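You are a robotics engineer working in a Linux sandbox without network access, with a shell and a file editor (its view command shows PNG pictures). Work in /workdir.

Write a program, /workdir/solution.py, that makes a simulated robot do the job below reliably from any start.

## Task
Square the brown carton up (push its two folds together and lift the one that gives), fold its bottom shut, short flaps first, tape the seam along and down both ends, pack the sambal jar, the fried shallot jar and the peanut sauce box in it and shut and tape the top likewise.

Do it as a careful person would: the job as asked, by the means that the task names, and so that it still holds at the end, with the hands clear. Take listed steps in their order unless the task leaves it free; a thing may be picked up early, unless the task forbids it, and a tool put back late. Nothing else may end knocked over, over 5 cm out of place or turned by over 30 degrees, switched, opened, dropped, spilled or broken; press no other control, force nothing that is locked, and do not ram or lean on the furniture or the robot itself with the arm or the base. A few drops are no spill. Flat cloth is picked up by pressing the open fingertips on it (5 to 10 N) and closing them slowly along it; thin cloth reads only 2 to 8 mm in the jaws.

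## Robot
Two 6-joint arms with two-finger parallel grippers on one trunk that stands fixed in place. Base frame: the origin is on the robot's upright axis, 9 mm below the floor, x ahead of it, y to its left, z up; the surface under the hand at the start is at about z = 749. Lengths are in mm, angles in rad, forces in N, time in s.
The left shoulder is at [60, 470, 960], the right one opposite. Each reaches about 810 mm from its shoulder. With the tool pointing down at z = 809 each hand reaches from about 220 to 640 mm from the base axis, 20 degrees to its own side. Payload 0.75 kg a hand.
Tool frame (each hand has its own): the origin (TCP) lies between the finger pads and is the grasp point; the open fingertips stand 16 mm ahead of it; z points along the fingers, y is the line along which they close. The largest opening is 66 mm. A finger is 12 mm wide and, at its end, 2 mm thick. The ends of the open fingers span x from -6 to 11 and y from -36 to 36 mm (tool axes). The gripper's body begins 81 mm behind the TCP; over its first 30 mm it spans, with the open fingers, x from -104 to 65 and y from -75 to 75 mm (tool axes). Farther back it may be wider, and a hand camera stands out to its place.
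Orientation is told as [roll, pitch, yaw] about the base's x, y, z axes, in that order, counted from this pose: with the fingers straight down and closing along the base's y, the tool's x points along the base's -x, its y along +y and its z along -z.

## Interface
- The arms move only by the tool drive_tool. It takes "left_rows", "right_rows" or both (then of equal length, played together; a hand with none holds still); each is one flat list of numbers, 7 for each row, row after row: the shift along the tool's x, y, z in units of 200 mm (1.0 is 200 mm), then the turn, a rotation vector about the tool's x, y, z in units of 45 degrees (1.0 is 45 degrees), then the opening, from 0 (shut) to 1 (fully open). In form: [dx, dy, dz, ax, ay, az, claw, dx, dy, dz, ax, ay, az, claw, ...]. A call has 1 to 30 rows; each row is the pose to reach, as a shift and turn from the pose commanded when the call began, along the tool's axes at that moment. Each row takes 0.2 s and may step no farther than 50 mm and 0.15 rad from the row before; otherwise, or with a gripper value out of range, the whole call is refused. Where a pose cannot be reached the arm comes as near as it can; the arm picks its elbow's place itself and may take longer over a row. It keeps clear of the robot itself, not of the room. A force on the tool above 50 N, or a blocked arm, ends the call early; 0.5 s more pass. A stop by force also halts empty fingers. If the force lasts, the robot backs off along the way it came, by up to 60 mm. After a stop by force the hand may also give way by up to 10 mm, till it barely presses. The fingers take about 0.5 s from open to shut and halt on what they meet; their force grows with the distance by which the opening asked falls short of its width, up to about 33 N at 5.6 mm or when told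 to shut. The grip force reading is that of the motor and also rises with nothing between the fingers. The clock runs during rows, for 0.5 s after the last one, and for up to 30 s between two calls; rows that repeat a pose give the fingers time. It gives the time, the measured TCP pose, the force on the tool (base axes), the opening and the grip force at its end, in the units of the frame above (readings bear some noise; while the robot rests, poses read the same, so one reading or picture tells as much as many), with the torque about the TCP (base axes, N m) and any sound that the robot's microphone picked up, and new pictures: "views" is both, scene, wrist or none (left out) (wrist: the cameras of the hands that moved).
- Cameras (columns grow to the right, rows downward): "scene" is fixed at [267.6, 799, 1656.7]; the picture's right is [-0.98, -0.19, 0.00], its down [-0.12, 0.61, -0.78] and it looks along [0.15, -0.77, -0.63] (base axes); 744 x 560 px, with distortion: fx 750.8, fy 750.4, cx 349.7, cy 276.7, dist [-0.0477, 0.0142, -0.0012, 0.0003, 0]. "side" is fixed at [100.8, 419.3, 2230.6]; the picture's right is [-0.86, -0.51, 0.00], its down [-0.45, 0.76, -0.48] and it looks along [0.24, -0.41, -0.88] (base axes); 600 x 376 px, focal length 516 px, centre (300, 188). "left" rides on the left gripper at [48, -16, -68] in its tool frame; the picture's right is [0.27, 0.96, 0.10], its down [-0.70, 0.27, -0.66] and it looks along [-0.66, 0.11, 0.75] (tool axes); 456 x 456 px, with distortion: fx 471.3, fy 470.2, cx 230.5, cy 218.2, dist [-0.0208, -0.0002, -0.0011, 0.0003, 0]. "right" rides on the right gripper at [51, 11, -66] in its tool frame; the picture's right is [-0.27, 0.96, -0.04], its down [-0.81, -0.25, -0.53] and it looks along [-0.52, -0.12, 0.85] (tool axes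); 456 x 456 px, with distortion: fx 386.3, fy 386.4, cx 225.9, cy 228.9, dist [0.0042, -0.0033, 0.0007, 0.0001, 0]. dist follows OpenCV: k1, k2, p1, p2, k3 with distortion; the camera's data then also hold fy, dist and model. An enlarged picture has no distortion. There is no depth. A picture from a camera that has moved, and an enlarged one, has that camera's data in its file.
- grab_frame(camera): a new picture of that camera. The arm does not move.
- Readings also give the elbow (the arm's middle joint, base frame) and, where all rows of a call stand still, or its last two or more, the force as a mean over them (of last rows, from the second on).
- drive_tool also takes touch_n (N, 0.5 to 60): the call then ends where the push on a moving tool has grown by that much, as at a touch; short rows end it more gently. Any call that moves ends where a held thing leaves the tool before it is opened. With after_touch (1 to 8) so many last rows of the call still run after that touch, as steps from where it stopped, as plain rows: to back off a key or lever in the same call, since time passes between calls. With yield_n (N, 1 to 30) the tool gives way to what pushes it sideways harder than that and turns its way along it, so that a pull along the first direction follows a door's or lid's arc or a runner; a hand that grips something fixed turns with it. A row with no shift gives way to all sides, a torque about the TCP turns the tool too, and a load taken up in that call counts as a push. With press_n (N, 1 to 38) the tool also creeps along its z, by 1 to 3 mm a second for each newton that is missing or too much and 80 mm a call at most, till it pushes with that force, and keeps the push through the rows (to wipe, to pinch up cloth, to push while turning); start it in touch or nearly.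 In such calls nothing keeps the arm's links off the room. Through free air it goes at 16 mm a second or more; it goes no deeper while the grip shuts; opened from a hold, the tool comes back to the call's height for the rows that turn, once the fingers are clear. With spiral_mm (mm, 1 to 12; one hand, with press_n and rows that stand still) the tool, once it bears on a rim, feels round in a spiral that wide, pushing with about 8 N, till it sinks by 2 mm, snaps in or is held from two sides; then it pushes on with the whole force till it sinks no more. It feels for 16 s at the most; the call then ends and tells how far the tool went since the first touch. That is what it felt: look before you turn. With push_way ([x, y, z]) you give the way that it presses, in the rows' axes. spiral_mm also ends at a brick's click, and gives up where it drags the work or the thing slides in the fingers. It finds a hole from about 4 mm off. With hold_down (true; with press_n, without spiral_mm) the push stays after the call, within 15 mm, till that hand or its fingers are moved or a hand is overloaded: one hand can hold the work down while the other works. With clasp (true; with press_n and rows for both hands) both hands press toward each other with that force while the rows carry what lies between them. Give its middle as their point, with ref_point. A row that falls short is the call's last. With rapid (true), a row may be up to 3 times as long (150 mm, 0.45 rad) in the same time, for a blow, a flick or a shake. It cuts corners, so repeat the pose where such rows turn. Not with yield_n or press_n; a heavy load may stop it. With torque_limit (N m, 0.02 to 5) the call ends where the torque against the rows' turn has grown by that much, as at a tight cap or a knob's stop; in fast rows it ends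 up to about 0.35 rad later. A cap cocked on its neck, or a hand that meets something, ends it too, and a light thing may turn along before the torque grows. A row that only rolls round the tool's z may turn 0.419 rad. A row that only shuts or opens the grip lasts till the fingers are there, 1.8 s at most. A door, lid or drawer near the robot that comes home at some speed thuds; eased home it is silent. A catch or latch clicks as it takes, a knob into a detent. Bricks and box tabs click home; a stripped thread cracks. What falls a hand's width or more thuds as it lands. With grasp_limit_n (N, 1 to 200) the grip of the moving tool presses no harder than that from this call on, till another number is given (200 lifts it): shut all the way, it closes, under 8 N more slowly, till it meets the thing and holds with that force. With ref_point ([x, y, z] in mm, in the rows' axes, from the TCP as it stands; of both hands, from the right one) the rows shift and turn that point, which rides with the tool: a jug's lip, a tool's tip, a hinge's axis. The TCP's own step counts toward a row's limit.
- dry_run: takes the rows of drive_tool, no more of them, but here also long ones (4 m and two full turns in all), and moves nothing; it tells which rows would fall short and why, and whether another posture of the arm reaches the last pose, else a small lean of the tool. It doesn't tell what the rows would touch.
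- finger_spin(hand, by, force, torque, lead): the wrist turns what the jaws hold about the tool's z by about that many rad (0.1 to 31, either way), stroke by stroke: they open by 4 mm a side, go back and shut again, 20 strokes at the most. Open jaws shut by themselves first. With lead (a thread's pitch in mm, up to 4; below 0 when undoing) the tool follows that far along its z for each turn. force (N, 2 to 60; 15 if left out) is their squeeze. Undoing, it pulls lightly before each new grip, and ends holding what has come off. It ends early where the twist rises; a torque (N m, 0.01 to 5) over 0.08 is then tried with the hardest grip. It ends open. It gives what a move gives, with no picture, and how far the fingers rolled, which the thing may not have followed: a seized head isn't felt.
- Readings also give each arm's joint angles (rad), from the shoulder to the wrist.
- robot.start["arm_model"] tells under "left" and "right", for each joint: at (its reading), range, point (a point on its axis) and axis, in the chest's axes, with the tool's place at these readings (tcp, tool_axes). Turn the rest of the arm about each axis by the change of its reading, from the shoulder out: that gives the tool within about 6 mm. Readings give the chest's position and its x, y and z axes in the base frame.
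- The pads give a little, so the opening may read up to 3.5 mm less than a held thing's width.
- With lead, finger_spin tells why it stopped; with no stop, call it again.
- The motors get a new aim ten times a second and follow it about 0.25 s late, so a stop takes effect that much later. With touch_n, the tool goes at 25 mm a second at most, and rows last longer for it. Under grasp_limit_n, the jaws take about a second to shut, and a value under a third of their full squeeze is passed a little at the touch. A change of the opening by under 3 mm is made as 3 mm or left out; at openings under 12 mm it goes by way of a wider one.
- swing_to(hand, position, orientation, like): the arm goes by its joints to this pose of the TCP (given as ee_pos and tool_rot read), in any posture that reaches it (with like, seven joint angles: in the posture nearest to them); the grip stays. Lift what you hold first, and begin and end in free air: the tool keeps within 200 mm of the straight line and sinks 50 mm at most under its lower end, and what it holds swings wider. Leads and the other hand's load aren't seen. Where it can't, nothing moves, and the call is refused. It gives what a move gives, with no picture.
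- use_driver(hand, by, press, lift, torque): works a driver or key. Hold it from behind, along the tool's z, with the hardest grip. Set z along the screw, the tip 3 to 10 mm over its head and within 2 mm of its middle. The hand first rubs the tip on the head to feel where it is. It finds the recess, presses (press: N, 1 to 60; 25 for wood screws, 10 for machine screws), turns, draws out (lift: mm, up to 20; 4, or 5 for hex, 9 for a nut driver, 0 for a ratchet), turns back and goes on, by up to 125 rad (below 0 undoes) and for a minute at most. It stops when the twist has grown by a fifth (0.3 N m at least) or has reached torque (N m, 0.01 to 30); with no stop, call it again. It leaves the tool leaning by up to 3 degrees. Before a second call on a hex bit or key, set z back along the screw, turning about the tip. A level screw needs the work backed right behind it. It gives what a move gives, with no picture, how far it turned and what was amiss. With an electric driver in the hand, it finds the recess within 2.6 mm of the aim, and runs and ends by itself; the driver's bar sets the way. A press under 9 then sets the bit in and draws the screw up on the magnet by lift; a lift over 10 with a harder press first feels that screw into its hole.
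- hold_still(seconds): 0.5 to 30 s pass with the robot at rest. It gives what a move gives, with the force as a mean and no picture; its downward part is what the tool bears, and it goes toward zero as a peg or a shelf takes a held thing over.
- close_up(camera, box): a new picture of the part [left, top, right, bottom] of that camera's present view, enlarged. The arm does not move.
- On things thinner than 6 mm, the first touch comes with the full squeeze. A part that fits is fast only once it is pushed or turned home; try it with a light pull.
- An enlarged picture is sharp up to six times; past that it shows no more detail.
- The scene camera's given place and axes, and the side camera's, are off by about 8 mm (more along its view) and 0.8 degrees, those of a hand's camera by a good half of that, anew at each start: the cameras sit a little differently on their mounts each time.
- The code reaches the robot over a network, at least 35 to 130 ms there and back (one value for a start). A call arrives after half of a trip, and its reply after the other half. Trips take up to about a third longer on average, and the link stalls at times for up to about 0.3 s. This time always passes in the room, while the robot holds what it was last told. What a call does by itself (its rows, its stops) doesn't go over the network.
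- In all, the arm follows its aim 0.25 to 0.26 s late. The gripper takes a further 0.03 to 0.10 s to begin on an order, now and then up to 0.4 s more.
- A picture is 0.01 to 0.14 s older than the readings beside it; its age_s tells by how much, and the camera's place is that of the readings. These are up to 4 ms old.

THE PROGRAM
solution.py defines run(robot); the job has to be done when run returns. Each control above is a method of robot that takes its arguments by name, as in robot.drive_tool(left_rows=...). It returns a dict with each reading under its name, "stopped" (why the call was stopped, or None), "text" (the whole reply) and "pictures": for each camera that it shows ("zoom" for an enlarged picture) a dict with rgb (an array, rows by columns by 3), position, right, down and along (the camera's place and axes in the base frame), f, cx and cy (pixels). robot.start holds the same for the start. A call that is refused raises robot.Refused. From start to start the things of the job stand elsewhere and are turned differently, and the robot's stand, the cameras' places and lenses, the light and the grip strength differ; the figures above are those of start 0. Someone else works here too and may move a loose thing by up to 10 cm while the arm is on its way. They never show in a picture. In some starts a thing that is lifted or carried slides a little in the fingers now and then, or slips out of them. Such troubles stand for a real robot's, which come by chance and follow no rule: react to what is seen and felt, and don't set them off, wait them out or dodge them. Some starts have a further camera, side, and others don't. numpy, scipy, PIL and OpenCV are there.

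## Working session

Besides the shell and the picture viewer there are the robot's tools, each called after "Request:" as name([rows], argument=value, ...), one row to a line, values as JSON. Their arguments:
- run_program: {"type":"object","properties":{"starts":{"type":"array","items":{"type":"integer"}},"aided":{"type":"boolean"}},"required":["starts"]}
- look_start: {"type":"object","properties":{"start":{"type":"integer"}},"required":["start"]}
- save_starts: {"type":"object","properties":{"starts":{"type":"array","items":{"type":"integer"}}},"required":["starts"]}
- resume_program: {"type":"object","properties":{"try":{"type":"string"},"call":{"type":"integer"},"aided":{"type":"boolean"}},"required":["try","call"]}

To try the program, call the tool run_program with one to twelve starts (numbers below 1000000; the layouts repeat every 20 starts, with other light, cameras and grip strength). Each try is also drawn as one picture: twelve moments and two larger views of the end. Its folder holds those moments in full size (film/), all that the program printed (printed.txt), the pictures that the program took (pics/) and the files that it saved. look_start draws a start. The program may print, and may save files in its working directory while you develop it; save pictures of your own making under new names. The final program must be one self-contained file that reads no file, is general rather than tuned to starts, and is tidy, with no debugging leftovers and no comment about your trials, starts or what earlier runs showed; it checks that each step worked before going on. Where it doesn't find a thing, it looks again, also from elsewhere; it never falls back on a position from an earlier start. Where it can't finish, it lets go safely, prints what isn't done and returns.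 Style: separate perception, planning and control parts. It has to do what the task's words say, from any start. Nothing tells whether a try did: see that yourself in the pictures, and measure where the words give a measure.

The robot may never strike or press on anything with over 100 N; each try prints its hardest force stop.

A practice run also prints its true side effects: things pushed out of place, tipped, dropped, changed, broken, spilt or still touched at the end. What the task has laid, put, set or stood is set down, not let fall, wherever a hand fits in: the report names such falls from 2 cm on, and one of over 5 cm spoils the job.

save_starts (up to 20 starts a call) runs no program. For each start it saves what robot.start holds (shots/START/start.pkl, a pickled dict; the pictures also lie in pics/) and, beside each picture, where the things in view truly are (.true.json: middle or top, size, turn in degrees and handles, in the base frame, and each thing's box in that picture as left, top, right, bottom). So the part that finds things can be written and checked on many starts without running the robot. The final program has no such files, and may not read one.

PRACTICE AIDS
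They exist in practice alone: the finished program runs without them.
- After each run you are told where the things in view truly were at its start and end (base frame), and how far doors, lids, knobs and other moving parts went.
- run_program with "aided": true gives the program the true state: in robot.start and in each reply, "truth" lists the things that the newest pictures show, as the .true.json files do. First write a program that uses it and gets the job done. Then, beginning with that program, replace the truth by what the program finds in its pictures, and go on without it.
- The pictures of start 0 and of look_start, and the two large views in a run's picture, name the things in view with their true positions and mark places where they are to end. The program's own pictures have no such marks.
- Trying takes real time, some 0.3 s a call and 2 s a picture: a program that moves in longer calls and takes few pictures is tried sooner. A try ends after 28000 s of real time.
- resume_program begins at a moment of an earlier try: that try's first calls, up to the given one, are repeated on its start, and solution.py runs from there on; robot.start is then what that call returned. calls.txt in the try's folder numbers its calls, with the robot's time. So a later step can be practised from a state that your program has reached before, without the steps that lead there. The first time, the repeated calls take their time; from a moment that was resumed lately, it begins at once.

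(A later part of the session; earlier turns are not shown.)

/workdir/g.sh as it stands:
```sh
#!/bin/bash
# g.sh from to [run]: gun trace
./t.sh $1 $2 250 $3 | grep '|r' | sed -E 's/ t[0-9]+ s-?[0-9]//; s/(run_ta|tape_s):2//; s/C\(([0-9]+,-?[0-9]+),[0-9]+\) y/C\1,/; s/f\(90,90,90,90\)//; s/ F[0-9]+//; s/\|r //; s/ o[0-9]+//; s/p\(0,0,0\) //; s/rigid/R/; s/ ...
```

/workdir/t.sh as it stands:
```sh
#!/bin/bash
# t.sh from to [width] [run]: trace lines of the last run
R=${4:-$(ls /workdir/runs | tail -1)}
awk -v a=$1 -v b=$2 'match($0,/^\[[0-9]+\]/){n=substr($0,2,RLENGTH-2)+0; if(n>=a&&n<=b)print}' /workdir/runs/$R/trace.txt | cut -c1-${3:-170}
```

```bash
cd /workdir; cat src/h_plan.py; cat exp/real.py
```

```text
# ======================================================================================
# Planning: where things go
# ======================================================================================

# Places (x, y, heading) for the carton at which both arms reach all that a step needs.
SQUARING, FOLDING, TAPING = (420, -45, rad(-85)), (420, 15, rad(-88)), (412, -60, rad(-64))
GUN_AT_EASE, GUN_ROLLING = (430, -590, rad(20)), (470, -480, rad(-5))
SLOTS = {BOX: 0, JARS[0]: 1, JARS[1]: -1}    # along the carton, in the order of packing
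REST = {hand: frame(TOOL_DOWN, (300, -640 * END[hand], 1060)) for hand in HANDS}


def station(place, z):
    return planar(*place[:2], z, place[2])


def work_zone(table):
    """Boxes round what the carton and the hands sweep low over the table."""
    spans = [(SQUARING, (-245, -125, 0), (250, 125, 200)), (SQUARING, (0, -35, 0), (385, 35, 200)),
             (FOLDING, (-165, -140, 0), (165, 125, 200)), (FOLDING, (-232, -78, 55), (232, 78, 200)),
             (FOLDING, (-220, -35, 0), (220, 35, 200)), (FOLDING, (-365, -32, 62), (365, 32, 200)),
             (TAPING, (-125, -90, 0), (125, 90, 200)), (TAPING, (-295, -30, 0), (285, 30, 200))]
    return [Box.spanning(low, high, station(place, table)) for place, low, high in spans]


def room_round(box, boxes):
    """How far a box is from some others."""
    grid = np.meshgrid(*[np.linspace(-h, h, int(h / 12) + 2) for h in box.half])
    points = apply(box.pose, np.stack(grid, -1).reshape(-1, 3))
    return min(other.distance(points).min() for other in boxes)


def berth(good):
    """Spheres that cover a good and the open fingers beside it; at a jar, those may turn to wherever there is room."""
    fingers = [(0, 0 if good.round else side * 47, good.size[2]) for side in (-1, 1)]
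    return np.r_[good.spheres(), np.c_[apply(good.pose, fingers), [20, 20]]]


def out_of_zone(good, zone):
    """How far a good stands aside from those boxes of the work zone that reach down to it."""
    return min((box.distance(vec(x, y, box.pose[2, 3])) - radius + 5 for x, y, _, radius in good.spheres() for box in zone
                if box.pose[2, 3] - box.half[2] < good.pose[2, 3] + good.size[2] + 8), default=np.inf)


def spots(scene, good, zone, places):
    """Poses on the bare table for a good, each with the room that it has there."""
    boxes = scene.boxes("table", good.name)
    for (x, y), yaw in itertools.product(places, (0,) if good.round else (0, np.pi / 2)):
        there = replace(good, pose=planar(x, y, scene.table, heading(scene.corner[:, 0]) + yaw))
        centres, radii = np.hsplit(berth(there), [3])
        to_edge = inside(scene.corner, centres[:2]).min() - good.size[1] / 2
        if to_edge > 0:
            to_things = min((box.distance(centres) - radii[:, 0]).min() for box in boxes)
            yield min(to_edge + 5, to_things + 5, out_of_zone(there, zone)), there


def plan_parking(scene, arm, *anyway):
    """The goods that have to be moved (some named ones anyway), at places out of the work zone from where an arm can pack them."""
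    zone, options = work_zone(scene.table), []

    def in_reach(place, slack=0):
        return 270 - slack < norm(place[:2] - arm.shoulder[:2]) < (590 if SLOTS[good.name] > 0 else 548) + slack

    for good in scene.loose_goods():
        places = filter(in_reach, itertools.product(range(280, 660, 12), range(120, 480, 12)))
        found = [(min(room, 30) - norm(there.pose[:3, 3] - good.pose[:3, 3]) / 200, there)
                 for room, there in spots(scene, good, zone, places)]
        if in_reach(good.pose[:, 3], 12) and not good.fallen() and good.name not in anyway:
            found.append((min(out_of_zone(good, zone) + 10, 40), good))
        found.sort(key=lambda option: -option[0])
        options.append(found[:100] + found[100:400:5])
    require(all(options), "there is no room to set the goods aside")
    rooms = list(np.ix_(*[[room for room, _ in found] for found in options]))
    spheres = [np.array([berth(there) for _, there in found]) for found in options]
    for i, j in itertools.combinations(range(len(options)), 2):
        a, b = spheres[i][:, None, :, None], spheres[j][None, :, None]
        between = (norm(a[..., :2] - b[..., :2]) - a[..., 3] - b[..., 3]).min((2, 3))
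        rooms.append(np.minimum(between + 3, 32).reshape(np.broadcast_shapes(rooms[i].shape, rooms[j].shape)))
    moves = sum(np.ix_(*[[float(there is not scene.goods[there.name]) for _, there in found] for found in options]))
    worth = -5 * np.log(sum(np.exp(-room / 5) for room in rooms)) - 4 * moves
    places = [found[k][1] for found, k in zip(options, np.unravel_index(worth.argmax(), worth.shape))]
    return sorted((there for there in places if there is not scene.goods[there.name]),
                  key=lambda there: (not there.round, norm(scene.goods[there.name].pose[:3, 3] - arm.shoulder)))


def plan_gun_aside(scene):
    """The nearest pose toward the right arm's side at which the gun is out of the work zone."""
    poses = [blend(scene.gun.pose, station(GUN_AT_EASE, scene.table), t) for t in (0, .4, .6, .8, 1)]
    zone = work_zone(scene.table)
    return max(poses, key=lambda pose: min(15, *(room_round(box, zone) for box in Gun(pose).boxes())))


def plan_drag(scene):
    """Poses of the flat carton's middle on its way to where it is squared up, turning it where there is room.

    It turns with the fingertips only while it slides, so a short way is drawn out into loops.
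    """
    start, goal = scene.carton.base(scene.table), station(SQUARING, scene.table)
    middle, boxes = shift(BLANK.OFFSET * X), scene.boxes("table", "carton")
    distance, angle = gap(start @ middle, goal @ middle)
    loops = max(0, int(np.ceil((400 * angle - distance) / 110)))

    def way(lateness):
        return [frame(blend(start, goal, t ** lateness)[:3, :3],
                      blend(start @ middle, goal @ middle, t)[:3, 3] + 18 * (along(np.pi * (2 * loops * t + .5)) - Y))
                for t in np.linspace(0, 1, 9 + 8 * loops)]

    def room(poses):
        return sum(min(20, room_round(Box(pose, vec(*BLANK.HALF, 10)), boxes)) for pose in poses)

    return max(map(way, (1, 3, .5)), key=room)


# ======================================================================================
# Planning: how the hands take hold and move
# ======================================================================================

@dataclass
class Reach:
    """Tool poses for one hand, how well its arm goes through them, and its posture at the first."""
    rating: float
    posture: np.ndarray
    poses: list


def best_reach(space, ways, room=20.):
    return max((Reach(*space.rate(poses, room), poses) for poses in ways), key=lambda reach: reach.rating)


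def grip_on(good, tilt, roll=0.):
    """Tool pose in a good's frame, leaning toward its x and rolled across that: round its top, or round a fallen jar's middle."""
    depth = good.size[2] / 2 if good.fallen() else (14 if good.round else 19) * (1 - tilt / 6)
    return tips_at(vec(5 * np.sin(tilt), 0, good.size[2] - depth), expm(roll * X) @ aim(lean(X, tilt), y=Y))


def plan_grasp(space, good, grip, look=True):
    """The way down to a good: from high above it, perhaps by a pose to look from, by just above it, to round it."""
    outward = heading(good.pose[:3, 3] - space.arm.shoulder) - heading(good.pose[:, 0])
    if good.fallen():
        yaws = rad([0, 20, -20])
    elif good.round:
        yaws = outward + rad([0, 30, -30, 60, -60, 90, -90, 135, -135])
    else:
        yaws = sorted((0, np.pi), key=lambda yaw: abs(wrap(yaw - outward)))
    ways = [[shift(z * UP) @ good.pose @ spin(2, yaw) @ grip for z in (110, 42, 0)] for yaw in yaws]
    return best_reach(space, [[above, *[hover @ shift(20 * X)] * look, hover, grasp] for above, hover, grasp in ways], 15)


@dataclass
class Carry:
    """The ways of a hand down to a good and to a new place for it, and the good as it is to stand there."""
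    hand: str
    pick: Reach
    put: Reach
    there: Good

    @property
    def rating(self):
        return min(self.pick.rating, self.put.rating)


def plan_carry(space, good, there):
    """How a hand carries a good to a new place, leaning no more than it has to."""
    tilts, rolls = (55, 66, 90, 110, 125) if good.fallen() else (0, 20, 40, 55), (0,) if good.round else (0, 22, -22)
    plans = []
    for tilt, roll in itertools.product(rad(tilts), rad(rolls)):
        grip = grip_on(good, tilt, roll)
        plan = Carry(space.arm.hand, plan_grasp(space, good, grip), plan_grasp(space, there, grip, look=False), there)
        plans.append((min(plan.rating, .25 if roll else 1) / (1 + tilt), plan))
    return max(plans, key=lambda plan: plan[0])[1]


def plan_handover(scene, spaces, good):
    """How a hand carries a good to between both arms, or None. A fallen jar that neither can stand up is turned on the way."""
    found = sorted(spots(scene, good, [], itertools.product(range(330, 540, 24), range(-60, 300, 24))),
                   key=lambda spot: norm(spot[1].pose[:2, 3] - (400, 20)) / 10 - min(spot[0], 40))
    places = [there for room, there in found[:6] if room > 5]
    options = [("right", there) for there in places] + [("left", there) for there in places[:2]]
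    if good.fallen():
        options += [(hand, moved(there, 0, 0, yaw).toppled())
                    for there in places[:2] for yaw in rad([135, 90, 180, 45, 225]) for hand in HANDS]
    plans = (plan_carry(spaces[hand], good, there) for hand, there in options)
    return next((plan for plan in plans if plan.rating > .12), None)


def plan_packing(space, carton, good):
    """How the left hand carries a good into the carton.

    The box stands across the middle and a jar at each end; to reach the right end, the hand
    leans. Its wide parts stay over the side whose flap is bent open.
    """
    slot, inner = SLOTS[good.name], Carton.HALF[0] - Carton.BOARD / 2
    place = (slot * (inner - max(good.size[0] / 2, 28) - 5), -18) if slot else (0, -12)
    floor = 2 * Carton.BOARD - Carton.OUTER[2]
    there = replace(good, pose=carton.pose @ planar(*place, floor, heading(slot * X if slot else -Y)))
    plans = []
    for tilt in rad([15, 22, 30] if slot > 0 else [0]):
        grip, inward = grip_on(there, tilt), -(slot or 1) * carton.pose[:3, 0]
        way = [shift(z * UP + d * inward) @ there.pose @ grip for z, d in ((188, 22 if slot else 55), (90, 22), (55, 0), (0, 0))]
        plans.append(Carry("left", plan_grasp(space, good, grip), best_reach(space, [way], 4), there))
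    return max(plans, key=lambda plan: plan.rating)


def stop_pose(base, tilt, height=0.):
    """The left hand with its fingertips' edges at the flat carton's left fold."""
    R = aim(lean(X, tilt), x=-X)
    return base @ tips_at(vec(-114, 0, height) - 6 * R[:, 0], R)


def scoop_pose(base, place, height, toward):
    """The right hand, pointing in a direction, with its outer fingertip at a place along the flat carton."""
    R = aim(toward, x=-Y)
    return base @ tips_at(vec(place, 0, height) + OPENING / 2 * R[:, 1], R)


def turning_path(start, goal, roll, lift):
    """Poses of the carton from one to another, lifted and rolled about its length by an angle on the way."""
    top = max(start[2, 3], goal[2, 3]) + lift
    raised = [shift((top - pose[2, 3]) * UP) @ pose for pose in (start, goal @ spin(0, -roll))]
    shares = np.linspace(0, 1, 3 + int(abs(roll) / .3))
    return [start, *[blend(*raised, t) @ spin(0, t * roll) for t in shares], goal]


def clasp_poses(hand, path, line, offset):
    """Tool poses that bring the open fingertips to a short wall of the carton, keep them there along its path, and leave.

    The fingertips lie along a line, at an offset from the wall's middle (both in the carton's
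    frame). The hand rocks about that line, so that at either end it comes from a little above,
    or else from its own arm's side. From farther above it would slip.
    """
    inward = -END[hand] * unit(X - line[0] * line)

    def rock(pose):
        toward = heading(pose[:3, :3] @ inward)
        aside = np.clip(wrap(END[hand] * rad(75) - toward), -.2, .2)
        wish = pose[:3, :3].T @ lean(along(toward + aside), rad(81))
        return np.arctan2(np.cross(inward, wish) @ line, inward @ wish)

    rocks = np.linspace(rock(path[0]), rock(path[-1]), len(path) - 2)
    poses = [pose @ tips_at(offset + END[hand] * (Carton.OUTER[0] + 6 * abs(np.sin(r))) * X, expm(r * line) @ aim(inward, y=line))
             for pose, r in zip(path, [rocks[0], *rocks, rocks[-1]])]
    come, leave = (END[hand] * pose[:3, 0] for pose in (path[0], path[-1]))
    return [shift(22 * come + 10 * UP) @ poses[0], *poses, shift(12 * leave) @ poses[-1], shift(35 * leave + 50 * UP) @ poses[-1]]


def plan_clasp(spaces, start, goals, rolls, lift, line, offset):
    """The first of some goals to which the carton can well be carried between both hands, and each hand's reach for that."""
    plans = []
    for goal, roll in itertools.product(goals, rolls):
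        path = turning_path(start, goal, roll, lift)
        reaches = {h: best_reach(spaces[h], [clasp_poses(h, path, way, offset) for way in (line, -line)], 8) for h in HANDS}
        plans.append((min(reach.rating for reach in reaches.values()), goal, reaches))
        if roll == rolls[-1] and max(plan[0] for plan in plans) > .15:
            break
    return max(plans, key=lambda plan: plan[0])[1:]


def straddle_pose(carton, hand, place, roll, opening):
    """A hand with its lower fingertip over a short flap and its upper finger outside the far long flap.

    place is that fingertip's distance from the carton's middle and its height over the long flaps' hinges.
    While the flaps stand, the two hands push a little out of line, against the tube's bent to fall flat.
    """
    end, pitch = END[hand], rad(32)
    across = np.cos(roll) * Y + np.sin(roll) * vec(-end * np.sin(pitch), 0, np.cos(pitch))
    lower = vec(end * place[0], 28 + end * np.clip(place[1] / 8, 0, 3), Carton.HINGE[1] + place[1])
    return carton.pose @ tips_at(lower + across * (opening / 2 + 1), aim(lean(-end * X, np.pi / 2 - pitch), y=end * across))


def on_short_flap(angle, lever):
    """The place of a fingertip on a short flap's outer face."""
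    return 100 - lever * np.sin(angle) + 5 * np.cos(angle), -3.8 + lever * np.cos(angle) + 5 * np.sin(angle)


def flap_poses(carton, side, angles, point, R):
    """Tool poses (axes R in the carton's frame) with the fingertips at a point of a flap's frame as it turns."""
    return [tips_at(apply(carton.flap(side, angle), point), carton.pose[:3, :3] @ R) for angle in angles]


def plan_laying(space, carton, side):
    """A long flap's angles as a shut hand lays it flat, and that hand's reach: two poses to come near, those, and three to ease off.

    Both hands work near the right end, or the one's push would turn the carton about the other.
    """
    first, offset = carton.flaps[UPPER, side], 50 if side == NEAR else -50
    angles = np.linspace(first, np.pi / 2, int((np.pi / 2 - first) / .3) + 2)
    leans = [(45, 42), (35, 42), (40, 35), (35, 28)] if side == NEAR else [(190, 42), (200, 50), (190, 58)]
    ways = []
    for (toward, tilt), x in itertools.product(rad(leans), (-UP, UP)):
        R = aim(lean(along(toward), tilt), x=x)
        near = flap_poses(carton, side, [first], (26 + 20 * max(0, -np.sin(first)), offset, 58), R)[0]
        ways.append([near @ shift(-45 * UP), near, *flap_poses(carton, side, angles, (6, offset, 53), R),
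                     *flap_poses(carton, side, rad([75, 60, 45]), (8, offset, 53), R)])
    return angles, best_reach(space, ways, 10)


def astride_pose(carton, height):
    """The left hand with one fingertip on each long flap."""
    return carton.pose @ tips_at(vec(-55, 0, 53.6 + height), aim(lean(X, rad(30)), x=-X))


def steadying_pose(carton, height):
    """The shut left hand on the carton's far edge, beside the gun's way. It lies almost flat, or its tip would pierce the board."""
    R = aim(lean(along(rad(-48)), rad(65)), x=-UP)
    return carton.pose @ tips_at(vec(-62, 56 + height / 2, 53.6 + height), R) @ spin(2, rad(270))


def taping_pose(carton, place, height, pitch):
    """Tool pose that hangs the gun over the seam, with its roller's axis at a place along the carton and a height."""
    R = np.c_[-UP, X, -Y] @ spin(2, -pitch)[:3, :3]
    return carton.pose @ frame(R, vec(place, 0, height) - R @ Gun.ROLLER)


def gun_lift(gun, table, ease):
    """Poses of the gun from lying to hanging from its handle.

    Lifted flat it would tip in the fingers, so it is first slid toward where the arm is at
    ease, and stood up on its roll's rim.
    """
    spot = blend(gun.pose, station(GUN_AT_EASE, table), ease)

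    def rolled(angle, height):
        return shift(height * UP) @ spot @ about(Gun.ROLL + Gun.ROLL_RADIUS * Y, -rad(angle) * X)

    return [gun.pose, *map(rolled, (0, 20, 45, 70, 85), (0, -3, -3, -1, 60)),
            rolled(90, 170) @ about(Gun.GRASP[:3, 3], rad(60) * UP)]


def plan_gun_roll(space, gun, table):
    """The way down to a fallen gun's handle and on with it, rolling it on its edge till it tips a quarter turn toward its plate."""
    edge, turns = {1: ((64, 6), (58, 45)), 2: ((64, 54), (82, 76)), 3: ((-62, 3), (-55, -42))}[gun.quarters]
    edge, downs = vec(Gun.ROLL[0], *edge), (-gun.pose[2, :3], -spin(0, gun.quarters * np.pi / 2)[:3, 2])
    here, ways = planar(*apply(gun.pose, edge)[:2], table, heading(gun.pose[:, 0])), []
    for ease, turn, down, x in itertools.product((0, .5, 1), rad(turns), downs, (-X, X)):
        pivot, grasp = blend(here, station(GUN_ROLLING, table), ease), tips_at(vec(-62, -18, 29) + 8 * down, aim(down, x=x))
        poses = [gun.pose @ grasp, pivot @ inv(here) @ gun.pose @ grasp]
        poses += [pivot @ spin(0, t * turn - gun.quarters * np.pi / 2) @ shift(-edge) @ grasp for t in (.3, .65, 1)]
        ways.append([poses[0] @ shift(-60 * UP), *poses, shift(10 * UP) @ poses[-1] @ shift(-55 * UP)])
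    return best_reach(space, ways, 6)


def plan_gun_lift(space, gun, table):
    """The way down to the gun and on with it until it hangs."""
    reaches = []
    for ease in (0, .35, .7, 1):
        poses = [pose @ Gun.GRASP for pose in gun_lift(gun, table, ease)]
        reaches.append(best_reach(space, [[shift(70 * UP) @ poses[0], *poses]], 15))
    return max(reaches, key=lambda reach: min(reach.rating, .6))
def note(eyes,kind,V,*more):
    tap=eyes.rig.robot; keep(f'see{tap.n:03}_{kind}',dict(views=V,scene=eyes.scene,off=getattr(eyes,'off',np.eye(4)),truth=tap.truth,true=tap.K,more=more,n=tap.n))
def terr(eyes,t):
    tap=eyes.rig.robot; off=getattr(eyes,'off',np.eye(4))
    if t is None: return 'NONE'
    if not tap.truth: return ints(t.pose[:3,3])
    if isinstance(t,Carton): K=tap.K; return f'e{ints((t.pose-off@K.pose)[:3,3])} y{deg(wrap(heading(t.pose[:,0])-heading(K.pose[:,0]))):.0f} s{deg(t.skew-K.skew):.0f} f{ints(deg(t.flaps[0]-K.flaps[0]))}'
    return min((ints(t.pose[:2,3]-apply(off,g['centre'])[:2]) for n,g in tap.truth.items() if n in GOODS+('red tape gun',)),key=lambda s:norm(vec(*eval(s))))
def spy(eyes):
    G=globals(); tap=eyes.rig.robot; last=[0]; su=surest
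    def s2(sight,things,enough): r=su(sight,things,enough); last[0]=max([sight.agreement(t) for t in things]+[0]); return r
    G['surest']=s2
    fr=find_roller
    def fr2(v,g):
        r=fr(v,g); D=true_gun_in_hand(tap); note(eyes,'roller',[v],g,D); print(f'  [{tap.n}] roller',r,D and ints(apply(D[0],Gun.ROLLER)-Gun.ROLLER),f='see.txt'); return r
    G['find_roller']=fr2
    def wrapf(name):
        f=G[name]
        def g(*a,**k):
            a=(*a,*k.values())
            V=a[0].views if name=='find_near' else a[1] if name=='calibrate' else a[0]; t0=time.process_time()
            if name not in('find_jars','find_box','find_gun') or eyes.scene.corner is not None: note(eyes,name[5:],V,*(a[1:] if name!='calibrate' else (a[0],a[2])),*([a[0].others] if name=='find_near' else []))
            r=f(*a); dt=time.process_time()-t0; cams=''.join(v.camera[0 if v.camera in HANDS else 1] for v in V)
            if name=='calibrate':
                if tap.truth: eyes.off=shift(r[0][:3,3]-(tap.K.base(tap.truth['sambal jar']['foot_top_z'][0])@shift(70,0,0))[:3,3])
                print('calibrated',len(r[1]),len(V),ints(getattr(eyes,'off',np.eye(4))[:3,3]))
            elif name!='find_fixtures': print(f'  [{tap.n}] {name} {cams} {type(a[1]).__name__[:4]} {last[0]:.2f}',[terr(eyes,t) for t in (r if isinstance(r,list) else [r])],f'{dt:.0f}s',f='see.txt')
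            return r
        G[name]=g
    for name in('calibrate','find_near','find_jars','find_box','find_gun','find_carton','find_fixtures'): wrapf(name)
def run(robot):
    tap=Tap(robot)
    if RESUME: job,i,tap.n,T=min((fetch('/workdir/runs/'+p,tap) for p in RESUME.split(',')),key=lambda s:abs(s[0].rig.reading['time']-robot.start['time'])+norm(vec(*s[0].rig.reading['left_ee_pos'])-robot.start['left_ee_pos'])); tap.truth={**T,**{k:dict(t,n=tap.n) for k,t in tap.truth.items()}}; job.rig.reading=robot.start; tap.K=tap.K or job.scene.carton
    else: job,i=Job(tap),0
    tap.rig=job.rig; spy(job.eyes)
    for i,(name,done,act) in list(enumerate(job.steps()))[i:STOP]:
        t0=time.time(); n0=tap.n; s0=len(job.rig.sounds)
        def logged():
            keep(f'state{tap.n}',(job,i,tap.n,tap.truth))
            try: act()
            except Trouble as e: print(f'  @{tap.n}',[(f.name,f.lineno) for f in traceback.extract_tb(e.__traceback__)[2:5]],cstate(tap)); raise
        try: job.achieve(name,done,logged)
        except Exception as e:
            print(f'{n0}-{tap.n} {name} FAILED',repr(e),[(f.name,f.lineno) for f in traceback.extract_tb(e.__traceback__)[2:]],cstate(tap)); keep('fail',(job,i,tap.n,tap.truth))
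            for c in job.eyes.cameras.wide: tap.grab_frame(camera=c)
            return
        S=job.rig.sounds
        print(f'{n0}-{tap.n} {act.__name__} {time.time()-t0:.0f}s',cstate(tap) if 1<i<11 else '',things(tap) if i in(8,) else '',f"rips {S.count('rip')} snaps {S.count('snap')}" if 'tape its' in name else '')
```

```bash
cd /workdir; sed -n 2677p solution.py; ./t.sh 318 350 260 070_start4
```

```text
        lay((-wall, 41, -57), (-wall, 3, -57), length, 4)
[318] run_ta:2675 C(409,-58,868) y-63 t0 s0 f(90,90,90,90) |r e(4,-1,1) p(0,0,-7) o22 tw0 F33 rigid(-82,-1,64) true(-88,3,62) tw(-1,1) rip
[319] run_ta:2676 C(409,-58,868) y-63 t0 s0 f(90,90,90,90) |r e(0,1,-5) p(0,0,0) o22 tw0 F33 rigid(-90,-6,72) true(-96,1,70) tw(-1,2) 
[320] run_ta:2676 C(409,-58,868) y-63 t0 s0 f(90,90,90,90) |r e(0,0,-3) p(0,0,0) o22 tw0 F33 rigid(-123,-5,40) true(-127,0,36) tw(-1,2) 
[321] run_ta:2676 C(409,-58,868) y-63 t0 s0 f(90,90,90,90) |r e(-1,0,-1) p(0,0,0) o22 tw0 F33 rigid(-122,-4,41) true(-126,1,37) tw(-1,2) 
[322] run_ta:2676 C(409,-58,868) y-63 t0 s0 f(90,90,90,90) |r e(0,0,0) p(0,0,0) o22 tw0 F33 rigid(-122,-4,42) true(-127,2,37) tw(-2,2) 
[323] run_ta:2677 C(409,-58,868) y-63 t0 s0 f(90,90,90,90) |r e(0,1,-1) p(0,0,0) o22 tw0 F33 rigid(-113,-3,41) true(-118,1,36) tw(-2,2) 
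[324] run_ta:2677 C(409,-58,868) y-63 t0 s0 f(90,90,90,90) |r e(3,-2,1) p(2,-4,0) o22 tw0 F33 rigid(-109,-2,44) true(-117,3,35) tw(-3,2) 
[325] run_ta:2677 C(409,-58,868) y-63 t0 s0 f(90,90,90,90) |r e(7,-4,2) p(2,-4,0) o23 tw4 F33 rigid(-103,0,47) true(-117,8,32) tw(-6,2) rip
[326] run_ta:2677 C(409,-58,868) y-63 t0 s0 f(90,90,90,90) |r e(8,-4,1) p(2,-4,0) o23 tw6 F33 rigid(-97,-1,30) true(-117,6,7) tw(-9,2) rip
[327] run_ta:2677 C(409,-58,868) y-63 t0 s0 f(90,90,90,90) |r e(8,-4,0) p(2,-4,0) o24 tw8 F33 rigid(-93,-1,20) true(-116,8,-10) tw(-11,3) 
[328] run_ta:2677 C(409,-58,868) y-63 t0 s0 f(90,90,90,90) |r e(8,-4,-1) p(2,-5,0) o24 tw11 F32 rigid(-88,-1,24) true(-117,9,-12) tw(-14,3) 
[329] run_ta:2677 C(409,-59,868) y-63 t0 s0 f(90,90,90,90) |r e(8,-5,-2) p(3,-5,0) o25 tw14 F33 rigid(-84,-1,29) true(-118,9,-14) tw(-16,3) 
[330] run_ta:2677 C(410,-59,868) y-63 t0 s0 f(90,90,90,90) |r e(8,-5,-1) p(3,-6,0) o26 tw17 F33 rigid(-80,-2,36) true(-117,9,-13) tw(-19,3) 
[331] run_ta:2677 C(410,-60,868) y-63 t0 s0 f(90,90,90,90) |r e(8,-5,-2) p(3,-6,0) o27 tw19 F33 rigid(-76,-1,43) true(-117,8,-15) tw(-22,3) 
[332] run_ta:2677 C(410,-60,868) y-63 t0 s0 f(90,90,90,90) |r e(8,-5,-1) p(3,-7,0) o28 tw20 F32 rigid(-75,-1,46) true(-116,9,-14) tw(-22,3) 
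[333] run_ta:2677 C(413,-61,868) y-62 t0 s0 f(90,90,90,90) |r e(8,-5,-2) p(4,-7,0) o28 tw21 F33 rigid(-75,-1,49) true(-117,10,-15) tw(-23,3) 
[334] run_ta:2677 C(417,-62,868) y-59 t0 s0 f(90,90,90,90) |r e(8,-5,-3) p(4,-8,0) o28 tw21 F33 rigid(-77,-3,50) true(-116,12,-14) tw(-23,3) 
[335] run_ta:2677 C(417,-62,868) y-59 t0 s0 f(90,90,90,90) |r e(8,-5,-2) p(4,-8,0) o28 tw21 F33 rigid(-77,-3,50) true(-116,12,-14) tw(-23,3) 
[336] run_ta:2677 C(417,-62,868) y-59 t0 s0 f(90,90,90,90) |r e(-1,-1,-3) p(0,0,0) o25 tw14 F33 rigid(-96,-4,49) true(-118,4,4) tw(-15,2) 
[337] run_ta:2677 C(417,-62,868) y-59 t0 s0 f(90,90,90,90) |r e(0,-1,-4) p(0,0,0) o25 tw13 F33 rigid(-105,-3,30) true(-131,7,-11) tw(-15,3) 
[338] run_ta:2677 C(417,-62,868) y-59 t0 s0 f(90,90,90,90) |r e(-1,0,-4) p(0,0,0) o25 tw13 F33 rigid(-108,-2,25) true(-135,8,-16) tw(-15,3) 
[339] tape_s:2598 C(417,-62,868) y-59 t0 s0 f(90,90,90,90) |r e(-1,0,-4) p(0,0,0) o25 tw13 F33 rigid(-108,-2,25) true(-135,8,-16) tw(-15,3) 
[340] tape_s:2599 C(417,-62,868) y-59 t0 s0 f(90,90,90,90) |r e(-1,0,-5) p(0,0,0) o25 tw13 F32 rigid(-108,-3,95) true(-135,8,54) tw(-15,3) 
[341] tape_s:2598 C(416,-63,868) y-60 t0 s0 f(90,90,90,90) |l e(-1,-1,-2) p(0,0,0) o0 rigid(-108,-2,95) true(-136,7,53) tw(-15,2) 
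[342] tape_s:2599 C(417,-63,868) y-59 t0 s0 f(90,90,90,90) |l e(-1,-1,1) p(0,0,0) o0 rigid(-108,-2,95) true(-135,7,53) tw(-15,2) 
[343] tape_s:2603 C(552,-198,823) y-44 t90 s0 f(90,90,90,90) |r e(0,1,-1) p(0,0,0) o22 tw0 F32 rigid(227,36,257) true(217,35,229) tw(-2,-8) snap
[344] tape_s:2604 C(552,-198,823) y-44 t90 s0 f(90,90,90,90) |r e(3,71,57) p(0,0,0) o22 tw-0 F33 rigid(310,37,268) true(301,52,244) tw(-1,-8) 
[345] tape_s:2604 C(552,-198,823) y-44 t90 s0 f(90,90,90,90) |r e(1,2,1) p(0,0,0) o22 tw0 F33 rigid(383,-45,383) true(389,-45,380) tw(-1,0) 
[346] leave_:2562 C(552,-198,823) y-44 t90 s0 f(90,90,90,90) |r e(2,2,1) p(0,0,0) o22 
[347] leave_:2562 C(552,-198,823) y-44 t90 s0 f(90,90,90,90) |r e(1,1,0) p(0,0,0) o44 
[348] leave_:2564 C(552,-198,823) y-44 t90 s0 f(90,90,90,90) |r e(-1,1,-2) p(0,0,0) o44 
[349] back_o:2307 C(552,-198,823) y-44 t90 s0 f(90,90,90,90) |l e(-1,-1,1) p(0,0,0) o0 |r e(-1,1,-2) p(0,0,0) o44 
```

```bash
cd /workdir; cat src/c_control.py
```

```text
# ======================================================================================
# Control
# ======================================================================================

class Stopped(Trouble):
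    """The robot ended a move by itself."""


@dataclass
class Drive:
    """What one arm has been told."""
    goal: np.ndarray                 # the joint readings wished for
    sent: np.ndarray                 # the pose last commanded
    claw: float = 1.
    way: np.ndarray = field(default_factory=lambda: np.zeros(6))     # each joint's last direction
    trim: np.ndarray = field(default_factory=lambda: np.zeros(6))    # learned from its lag
    push: np.ndarray = field(default_factory=lambda: np.zeros(3))    # force, in N
    point: tuple = (0, 0, FINGERTIP)                                 # where on the tool it acts
    load: tuple = (0., (0, 0, 0))
    held: np.ndarray = None          # spheres that cover what it holds, in the tool's frame
    width: float = 0.                # of what it holds
    twist: float = 0.


class Rig:
    """Drives both arms along joint paths, making up for their friction and sag."""

    ROW_TIME, MAX_ROWS = .2, 30
    PRY = (0, 3.5, 6.5, 12), rad([0, 14, 21, 28])      # how far the fingers part as a bar turns between them

    def __init__(self, robot):
        self.robot = robot
        self.reading, self.sounds = robot.start, ""
        self.arms = {h: Arm(h, robot.start) for h in HANDS}
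        self.drives = {h: Drive(self.joints(h), self.arms[h].read_pose(self.reading), self.opening(h) / OPENING)
                       for h in HANDS}

    def joints(self, hand):
        return self.arms[hand].read_joints(self.reading)

    def tool(self, hand):
        return self.arms[hand].tool(self.joints(hand))

    def tips(self, hand):
        return apply(self.tool(hand), FINGERTIP * UP)

    def goal(self, hand):
        return self.arms[hand].tool(self.drives[hand].goal)

    def lag(self, hand):
        """How far the tool is from where it is wished."""
        return self.tips(hand) - apply(self.goal(hand), FINGERTIP * UP)

    def opening(self, hand):
        return float(np.clip(self.reading[hand + "_opening"], 0, OPENING))

    def wait(self, seconds):
        self.reading = self.robot.hold_still(seconds=seconds)

    def _command(self, hand, q):
        """The pose to command so that the joints come to read q."""
        arm, drive = self.arms[hand], self.drives[hand]
        step = q - drive.goal
        drive.way = np.clip(drive.way + step / .002, -1, 1)
        drive.trim = drive.trim * np.exp(-np.abs(step).max() / .6)
        drive.goal = q
        torque = arm.weight_torque(q, drive.load)
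        ahead = drive.way * (arm.FRICTION + arm.LOAD_FRICTION * np.abs(torque)) - arm.SAG * torque + drive.trim
        if drive.push.any():
            ahead += arm.levers(q, drive.point) @ drive.push / arm.STIFFNESS
        return arm.tool(np.clip(q + ahead, arm.low + .003, arm.high - .003), ideal=True)

    def _send(self, rows, **options):
        """Play rows of (pose, claw) for each hand, splitting steps and calls that are too long."""
        played = {h: [(self.drives[h].sent, None)] for h in rows}
        for row in zip(*rows.values()):
            last = [played[h][-1][0] for h in rows]
            parts = 1 + int(max(max(np.divide(gap(a, b), (48, .145))) for a, (b, _) in zip(last, row)))
            for hand, a, (b, claw) in zip(rows, last, row):
                played[hand] += [(blend(a, b, (i + 1) / parts), claw) for i in range(parts)]
        count = len(next(iter(played.values()))) - 1
        for chunk in np.array_split(np.arange(1, count + 1), -(-count // self.MAX_ROWS)):
            arguments = {}
            for hand in rows:
                back, flat = inv(self.drives[hand].sent), []
                for pose, claw in (played[hand][i] for i in chunk):
                    step = back @ pose
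                    flat += [*(step[:3, 3] / 200), *(logm(step[:3, :3]) / rad(45)), claw]
                    self.drives[hand].sent, self.drives[hand].claw = pose, claw
                arguments[hand + "_rows"] = [float(v) for v in flat]
            self.reading = self.robot.drive_tool(**arguments, **options)
            self.sounds += str(self.reading.get("heard") or "")
            short = [line for line in self.reading["text"].splitlines() if "out of reach" in line]
            if self.reading["stopped"] or short:
                for hand in rows:
                    self.restart(hand, known=bool(self.reading["stopped"]))
                raise Stopped(self.reading["stopped"] or short[0])

    def restart(self, hand, known=False):
        """Go on from where an arm has come to rest; unless its commanded pose is known to be that, command it anew."""
        arm, drive = self.arms[hand], self.drives[hand]
        drive.goal, drive.sent = self.joints(hand), arm.read_pose(self.reading)
        drive.way, drive.trim, drive.push = np.zeros(6), np.zeros(6), np.zeros(3)
        if not known:
            self.swing(hand, drive.goal)

    def swing(self, hand, q):
        """Take an arm by its joints to a posture close by; tells whether the robot did."""
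        drive = self.drives[hand]
        before, pose = drive.goal, self._command(hand, q)
        try:
            self.reading = self.robot.swing_to(
                hand=hand, position=pose[:3, 3].tolist(), like=np.insert(q * self.arms[hand].sign, 2, 0).tolist(),
                orientation=Rotation.from_matrix(pose[:3, :3] @ TOOL_DOWN).as_euler("xyz").tolist())
        except self.robot.Refused:
            drive.goal = before
            return False
        drive.sent = pose
        if self.reading["stopped"]:
            self.restart(hand, known=True)
            raise Stopped(self.reading["stopped"])
        return True

    def traverse(self, hand, path, speed):
        """Follow a joint path through free air. Rows cannot take the wrist through straight, so there it swings."""
        bent = np.flatnonzero(np.abs(path[:, 4]) > .16)
        bent = np.unique(np.r_[0, bent, len(path) - 1])
        first = 0
        for a, b in itertools.pairwise(bent):
            if b > a + 1 or path[a, 4] * path[b, 4] < 0:
                if a > first:
                    self.play({hand: path[first:a + 1]}, speed)
                first = b if self.swing(hand, path[b]) else a
        if first < len(path) - 1:
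            self.play({hand: path[first:]}, speed)

    def play(self, paths, speed=150., push=None, opening=None, **options):
        """Move along joint paths (of equal length if both hands move), starting and ending gently.

        On the way, the force with which a hand pushes changes to the one given for it in push,
        and the fingers go to the opening, if one is given.
        """
        effort = 0
        for hand, path in paths.items():
            poses = self.arms[hand].tool(path)
            distance, angle = gap(poses[:-1], poses[1:])
            turn = np.maximum(angle, .6 * np.abs(np.diff(path, axis=0)).max(1))
            effort = np.maximum(effort, np.maximum(distance / speed, turn / min(.65, speed / 180)))
        clock = np.r_[0, np.cumsum(effort + 1e-6)]
        forces = {h: (self.drives[h].push, (push or {}).get(h, self.drives[h].push)) for h in paths}
        count = int(np.ceil(max(clock[-1] / self.ROW_TIME, *(norm(b - a) / 4 for a, b in forces.values())))) + 2
        pace = np.minimum(np.minimum(np.arange(1, count + 1), np.arange(count, 0, -1)), 3)
        times = np.cumsum(pace) / pace.sum() * clock[-1]
        rows = {h: [] for h in paths}
        for hand, path in paths.items():
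            samples = np.array([np.interp(times, clock, column) for column in np.transpose(path)]).T
            drive = self.drives[hand]
            claws = np.interp(times, clock[[0, -1]], (drive.claw, drive.claw if opening is None else opening / OPENING))
            for q, drive.push, claw in zip(samples, np.linspace(*forces[hand], count + 1)[1:], claws):
                rows[hand].append((self._command(hand, q), claw))
        self._send(rows, **options)

    def lines(self, ways):
        """Joint paths of equal length that take each hand straight through its poses."""
        legs = {h: [self.drives[h].goal[None]] for h in ways}
        for poses in zip(*ways.values(), strict=True):
            found = [self.arms[h].follow(legs[h][-1][-1], [pose]) for h, pose in zip(ways, poses)]
            for hand, path in zip(ways, found):
                if path is None:
                    raise Trouble(f"a way of the {hand} hand is out of its reach")
            share = np.linspace(0, 1, max(map(len, found)))[1:]
            for hand, path in zip(ways, found):
                legs[hand].append(np.array([np.interp(share, np.linspace(0, 1, len(path)), c) for c in path.T]).T)
        return {h: np.concatenate(leg) for h, leg in legs.items()}

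    def move(self, ways, speed=100., settle=False, **options):
        """Take each hand straight to a pose, or through a list of poses."""
        self.play(self.lines({h: w if isinstance(w, list) else [w] for h, w in ways.items()}), speed, **options)
        if settle:
            self.settle(*ways)

    def move_by(self, hand, step, speed=100., **options):
        self.move({hand: shift(step) @ self.goal(hand)}, speed, **options)

    def press(self, forces):
        """Change the force with which hands push, where they are."""
        self.play({h: np.array([self.drives[h].goal] * 2) for h in forces}, push=forces)

    def settle(self, *hands, within=1.2):
        """In free air, work off what the joints still lag."""
        for _ in range(4):
            rows = {}
            for hand in hands:
                drive = self.drives[hand]
                distance, angle = gap(self.tool(hand), self.goal(hand))
                if max(distance, 150 * angle) > within:
                    lag = drive.goal - self.joints(hand)
                    off = np.abs(lag) > .0012
                    drive.trim = np.clip(drive.trim + .85 * lag * off, -.05, .05)
                    drive.way = np.where(off, np.sign(lag), drive.way)
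                    rows[hand] = [(self._command(hand, drive.goal), drive.claw)] * 2
            if not rows:
                return
            self._send(rows)

    def relax(self, *hands):
        self.press({hand: np.zeros(3) for hand in hands})

    def _fingers(self, hand, opening, force, rows):
        self._send({hand: [(self.drives[hand].sent, opening / OPENING)] * rows}, grasp_limit_n=force)

    def open(self, hand, opening):
        if abs(opening - self.drives[hand].claw * OPENING) > 1:
            self._fingers(hand, opening, 200, 4)

    def grip(self, hand, force=200):
        """Shut the fingers with at most a force; gives the width of what they hold."""
        self._fingers(hand, 0, force, 8)
        return self.opening(hand)

    def take(self, hand, spheres, mass, balance, point):
        """From now on a hand bears a thing: its spheres, mass, centre of mass and the point at which it pushes."""
        drive, back = self.drives[hand], inv(self.goal(hand))
        drive.held = np.c_[apply(back, spheres[:, :3]), spheres[:, 3]]
        drive.load, drive.point, drive.width = (mass, apply(back, balance)), apply(back, point), self.opening(hand)

    def holds(self, hand):
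        return self.drives[hand].held is not None and self.opening(hand) > self.drives[hand].width - 8

    def twist(self, hand):
        """How far a held thing has given way about the tool's z, as told by how far it pries the fingers apart."""
        drive, R = self.drives[hand], self.tool(hand)[:3, :3]
        mass, balance = drive.load
        pushed, weighed = np.cross(drive.point, -drive.push @ R)[2], np.cross(balance, -9.81 * mass * UP @ R)[2]
        way = pushed if abs(pushed) > 300 else drive.twist if abs(drive.twist) > .04 else pushed + weighed
        drive.twist = np.sign(way) * np.interp(self.opening(hand) - drive.width, *self.PRY)
        return drive.twist

    def release(self, hand, opening):
        drive = self.drives[hand]
        drive.held, drive.load, drive.point = None, Drive.load, Drive.point
        self.relax(hand)
        self.open(hand, opening)
```

```bash
cd /workdir; ./g.sh 405 460 070_start31
```

```text
[405] 665 C412,-63,-64  e(0,-1,0) tw0 R(131,1,9) T(130,0,7) tw(-1,0) 
[406] 666 C412,-63,-64  e(0,0,-2) tw0 R(115,0,7) T(113,-2,6) tw(-1,0) 
[407] 666 C412,-63,-64  e(-3,4,-1) p(-2,4,0) tw-1 R(109,0,8) T(114,-2,7) tw(1,0) rip
[408] 666 C412,-63,-64  e(-4,4,-3) p(-2,4,0) tw-2 R(101,-2,26) T(115,-3,24) tw(4,0) rip
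[409] 666 C412,-63,-64  e(-3,4,-3) p(-2,4,0) tw-4 R(98,-2,40) T(114,-5,37) tw(5,0) rip
[410] 667 C412,-63,-64  e(1,0,-1) tw-0 R(114,2,43) T(116,2,41) tw(0,0) 
[411] 667 C412,-63,-64  e(1,-1,-1) tw0 R(129,0,42) T(130,-1,39) tw(0,0) 
[412] 667 C412,-63,-64  e(-1,0,-4) tw0 R(91,0,71) T(93,0,68) tw(0,1) 
[413] 667 C412,-63,-64  e(0,-1,1) tw0 R(93,0,75) T(93,-2,72) tw(0,0) 
[414] 667 C412,-63,-64  e(0,1,0) tw0 R(91,1,74) T(93,-2,70) tw(0,0) 
[415] 668 C412,-63,-64  e(0,3,2) tw0 R(89,3,65) T(90,2,62) tw(0,0) 
[416] 668 C412,-63,-64  e(-1,3,2) p(0,0,-7) tw0 R(89,3,65) T(90,3,61) tw(0,0) rip
[417] 668 C412,-63,-64  e(2,-1,2) p(0,0,-7) tw0 R(72,3,65) T(72,2,62) tw(0,0) rip
[418] 668 C412,-63,-64  e(3,-1,2) p(0,0,-7) tw0 R(53,3,65) T(51,2,62) tw(-1,0) rip
[419] 668 C412,-63,-64  e(2,-2,2) p(0,0,-7) tw0 R(33,4,65) T(32,2,62) tw(-1,0) rip
[420] 668 C412,-63,-64  e(2,-1,2) p(0,0,-7) tw0 R(13,4,65) T(11,2,62) tw(-1,0) rip
[427] 675 C411,-62,-64  e(2,-1,2) p(0,0,-7) tw0 R(-6,4,65) T(-8,4,62) tw(-1,0) rip
[428] 675 C411,-62,-64  e(2,-1,2) p(0,0,-7) tw0 R(-6,4,65) T(-8,4,62) tw(-1,0) 
[429] 675 C411,-62,-64  e(2,0,2) p(0,0,-7) tw0 R(-27,3,65) T(-28,3,62) tw(-1,0) rip
[430] 675 C411,-62,-64  e(3,0,2) p(0,0,-7) tw0 R(-47,5,66) T(-48,5,62) tw(-1,0) rip
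[431] 675 C411,-62,-64  e(3,0,2) p(0,0,-7) tw0 R(-68,6,66) T(-67,4,62) tw(0,0) rip, rip
[432] 675 C411,-62,-64  e(3,-2,2) p(0,0,-7) tw0 R(-86,5,66) T(-88,6,62) tw(-1,0) rip
[433] 676 C411,-62,-64  e(0,1,-3) tw0 R(-94,0,73) T(-95,-2,70) tw(-1,0) 
[434] 676 C411,-62,-64  e(-2,1,-3) tw0 R(-128,0,39) T(-126,-3,35) tw(-1,-1) 
[435] 676 C411,-62,-64  e(3,-2,-3) tw0 R(-123,3,39) T(-121,2,35) tw(-1,0) 
[436] 676 C411,-62,-64  e(-2,1,1) tw0 R(-129,1,42) T(-128,0,37) tw(-1,0) 
[437] 676 C411,-62,-64  e(2,1,-1) tw0 R(-126,4,41) T(-124,3,37) tw(-1,0) 
[438] 676 C411,-62,-64  e(-2,0,0) tw0 R(-128,0,41) T(-126,-1,37) tw(-1,0) 
[439] 677 C411,-62,-64  e(-1,1,1) tw0 R(-119,1,42) T(-116,1,39) tw(0,0) 
[440] 677 C411,-63,-63  e(7,-4,3) p(2,-4,0) tw2 R(-110,6,45) T(-116,5,31) tw(-5,0) 
[441] 677 C412,-63,-63  e(7,-5,3) p(2,-4,0) tw5 R(-104,5,51) T(-118,4,29) tw(-8,0) rip
[442] 677 C412,-64,-63  e(7,-5,4) p(2,-4,0) tw9 R(-99,5,36) T(-118,6,6) tw(-11,0) rip
[443] 677 C413,-64,-63  e(7,-4,3) p(2,-4,0) tw12 R(-95,5,29) T(-117,6,-8) tw(-13,0) 
[444] 677 C421,-67,-58  e(7,-5,0) p(2,-5,0) tw14 R(-94,6,34) T(-117,8,-8) tw(-15,0) 
[445] 677 C428,-68,-54  e(7,-5,-2) p(3,-5,0) tw15 R(-95,7,38) T(-120,9,-9) tw(-16,-1) 
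[446] 677 C431,-68,-52  e(8,-6,-1) p(3,-6,0) tw15 R(-95,7,39) T(-120,9,-10) tw(-17,-1) 
[447] 677 C431,-68,-52  e(8,-6,0) p(3,-6,0) tw15 R(-95,7,40) T(-120,10,-8) tw(-17,-1) 
[448] 677 C441,-68,-47  e(11,-8,0) p(3,-7,0) tw15 R(-96,7,39) T(-121,12,-9) tw(-17,-1) 
[449] 677 C447,-67,-44  e(13,-9,-1) p(4,-7,0) tw16 R(-97,8,38) T(-121,14,-10) tw(-17,-1) 
[450] 677 C448,-67,-43  e(13,-9,-1) p(4,-8,0) tw16 R(-97,8,39) T(-121,14,-11) tw(-17,-1) 
[451] 677 C448,-67,-43  e(13,-9,0) p(4,-8,0) tw16 R(-97,8,40) T(-121,14,-11) tw(-17,-1) 
[452] 677 C447,-67,-43  e(-3,0,-1) tw17 R(-124,12,37) T(-150,17,-15) tw(-18,-1) 
[453] 598 C447,-67,-43  e(-4,0,-1) tw17 R(-124,12,37) T(-150,17,-15) tw(-18,-1) 
[454] 599 C447,-67,-43  e(-4,2,-3) tw17 R(-125,14,104) T(-151,20,54) tw(-18,-1) 
[457] 603 C574,-169,21  e(-1,0,-2) tw0 R(-109,-241,-10) T(-101,-241,-12) tw(-2,-1) snap
[458] 604 C574,-169,21  e(-38,30,58) tw-0 R(-61,-308,-8) T(-57,-310,-2) tw(-2,0) 
[459] 604 C574,-169,21  e(-1,0,-1) tw0 R(-56,-392,-93) T(-52,-400,-88) tw(-2,-1) 
[460] leave_:2562 C574,-169,21  e(-1,0,-1) 
```

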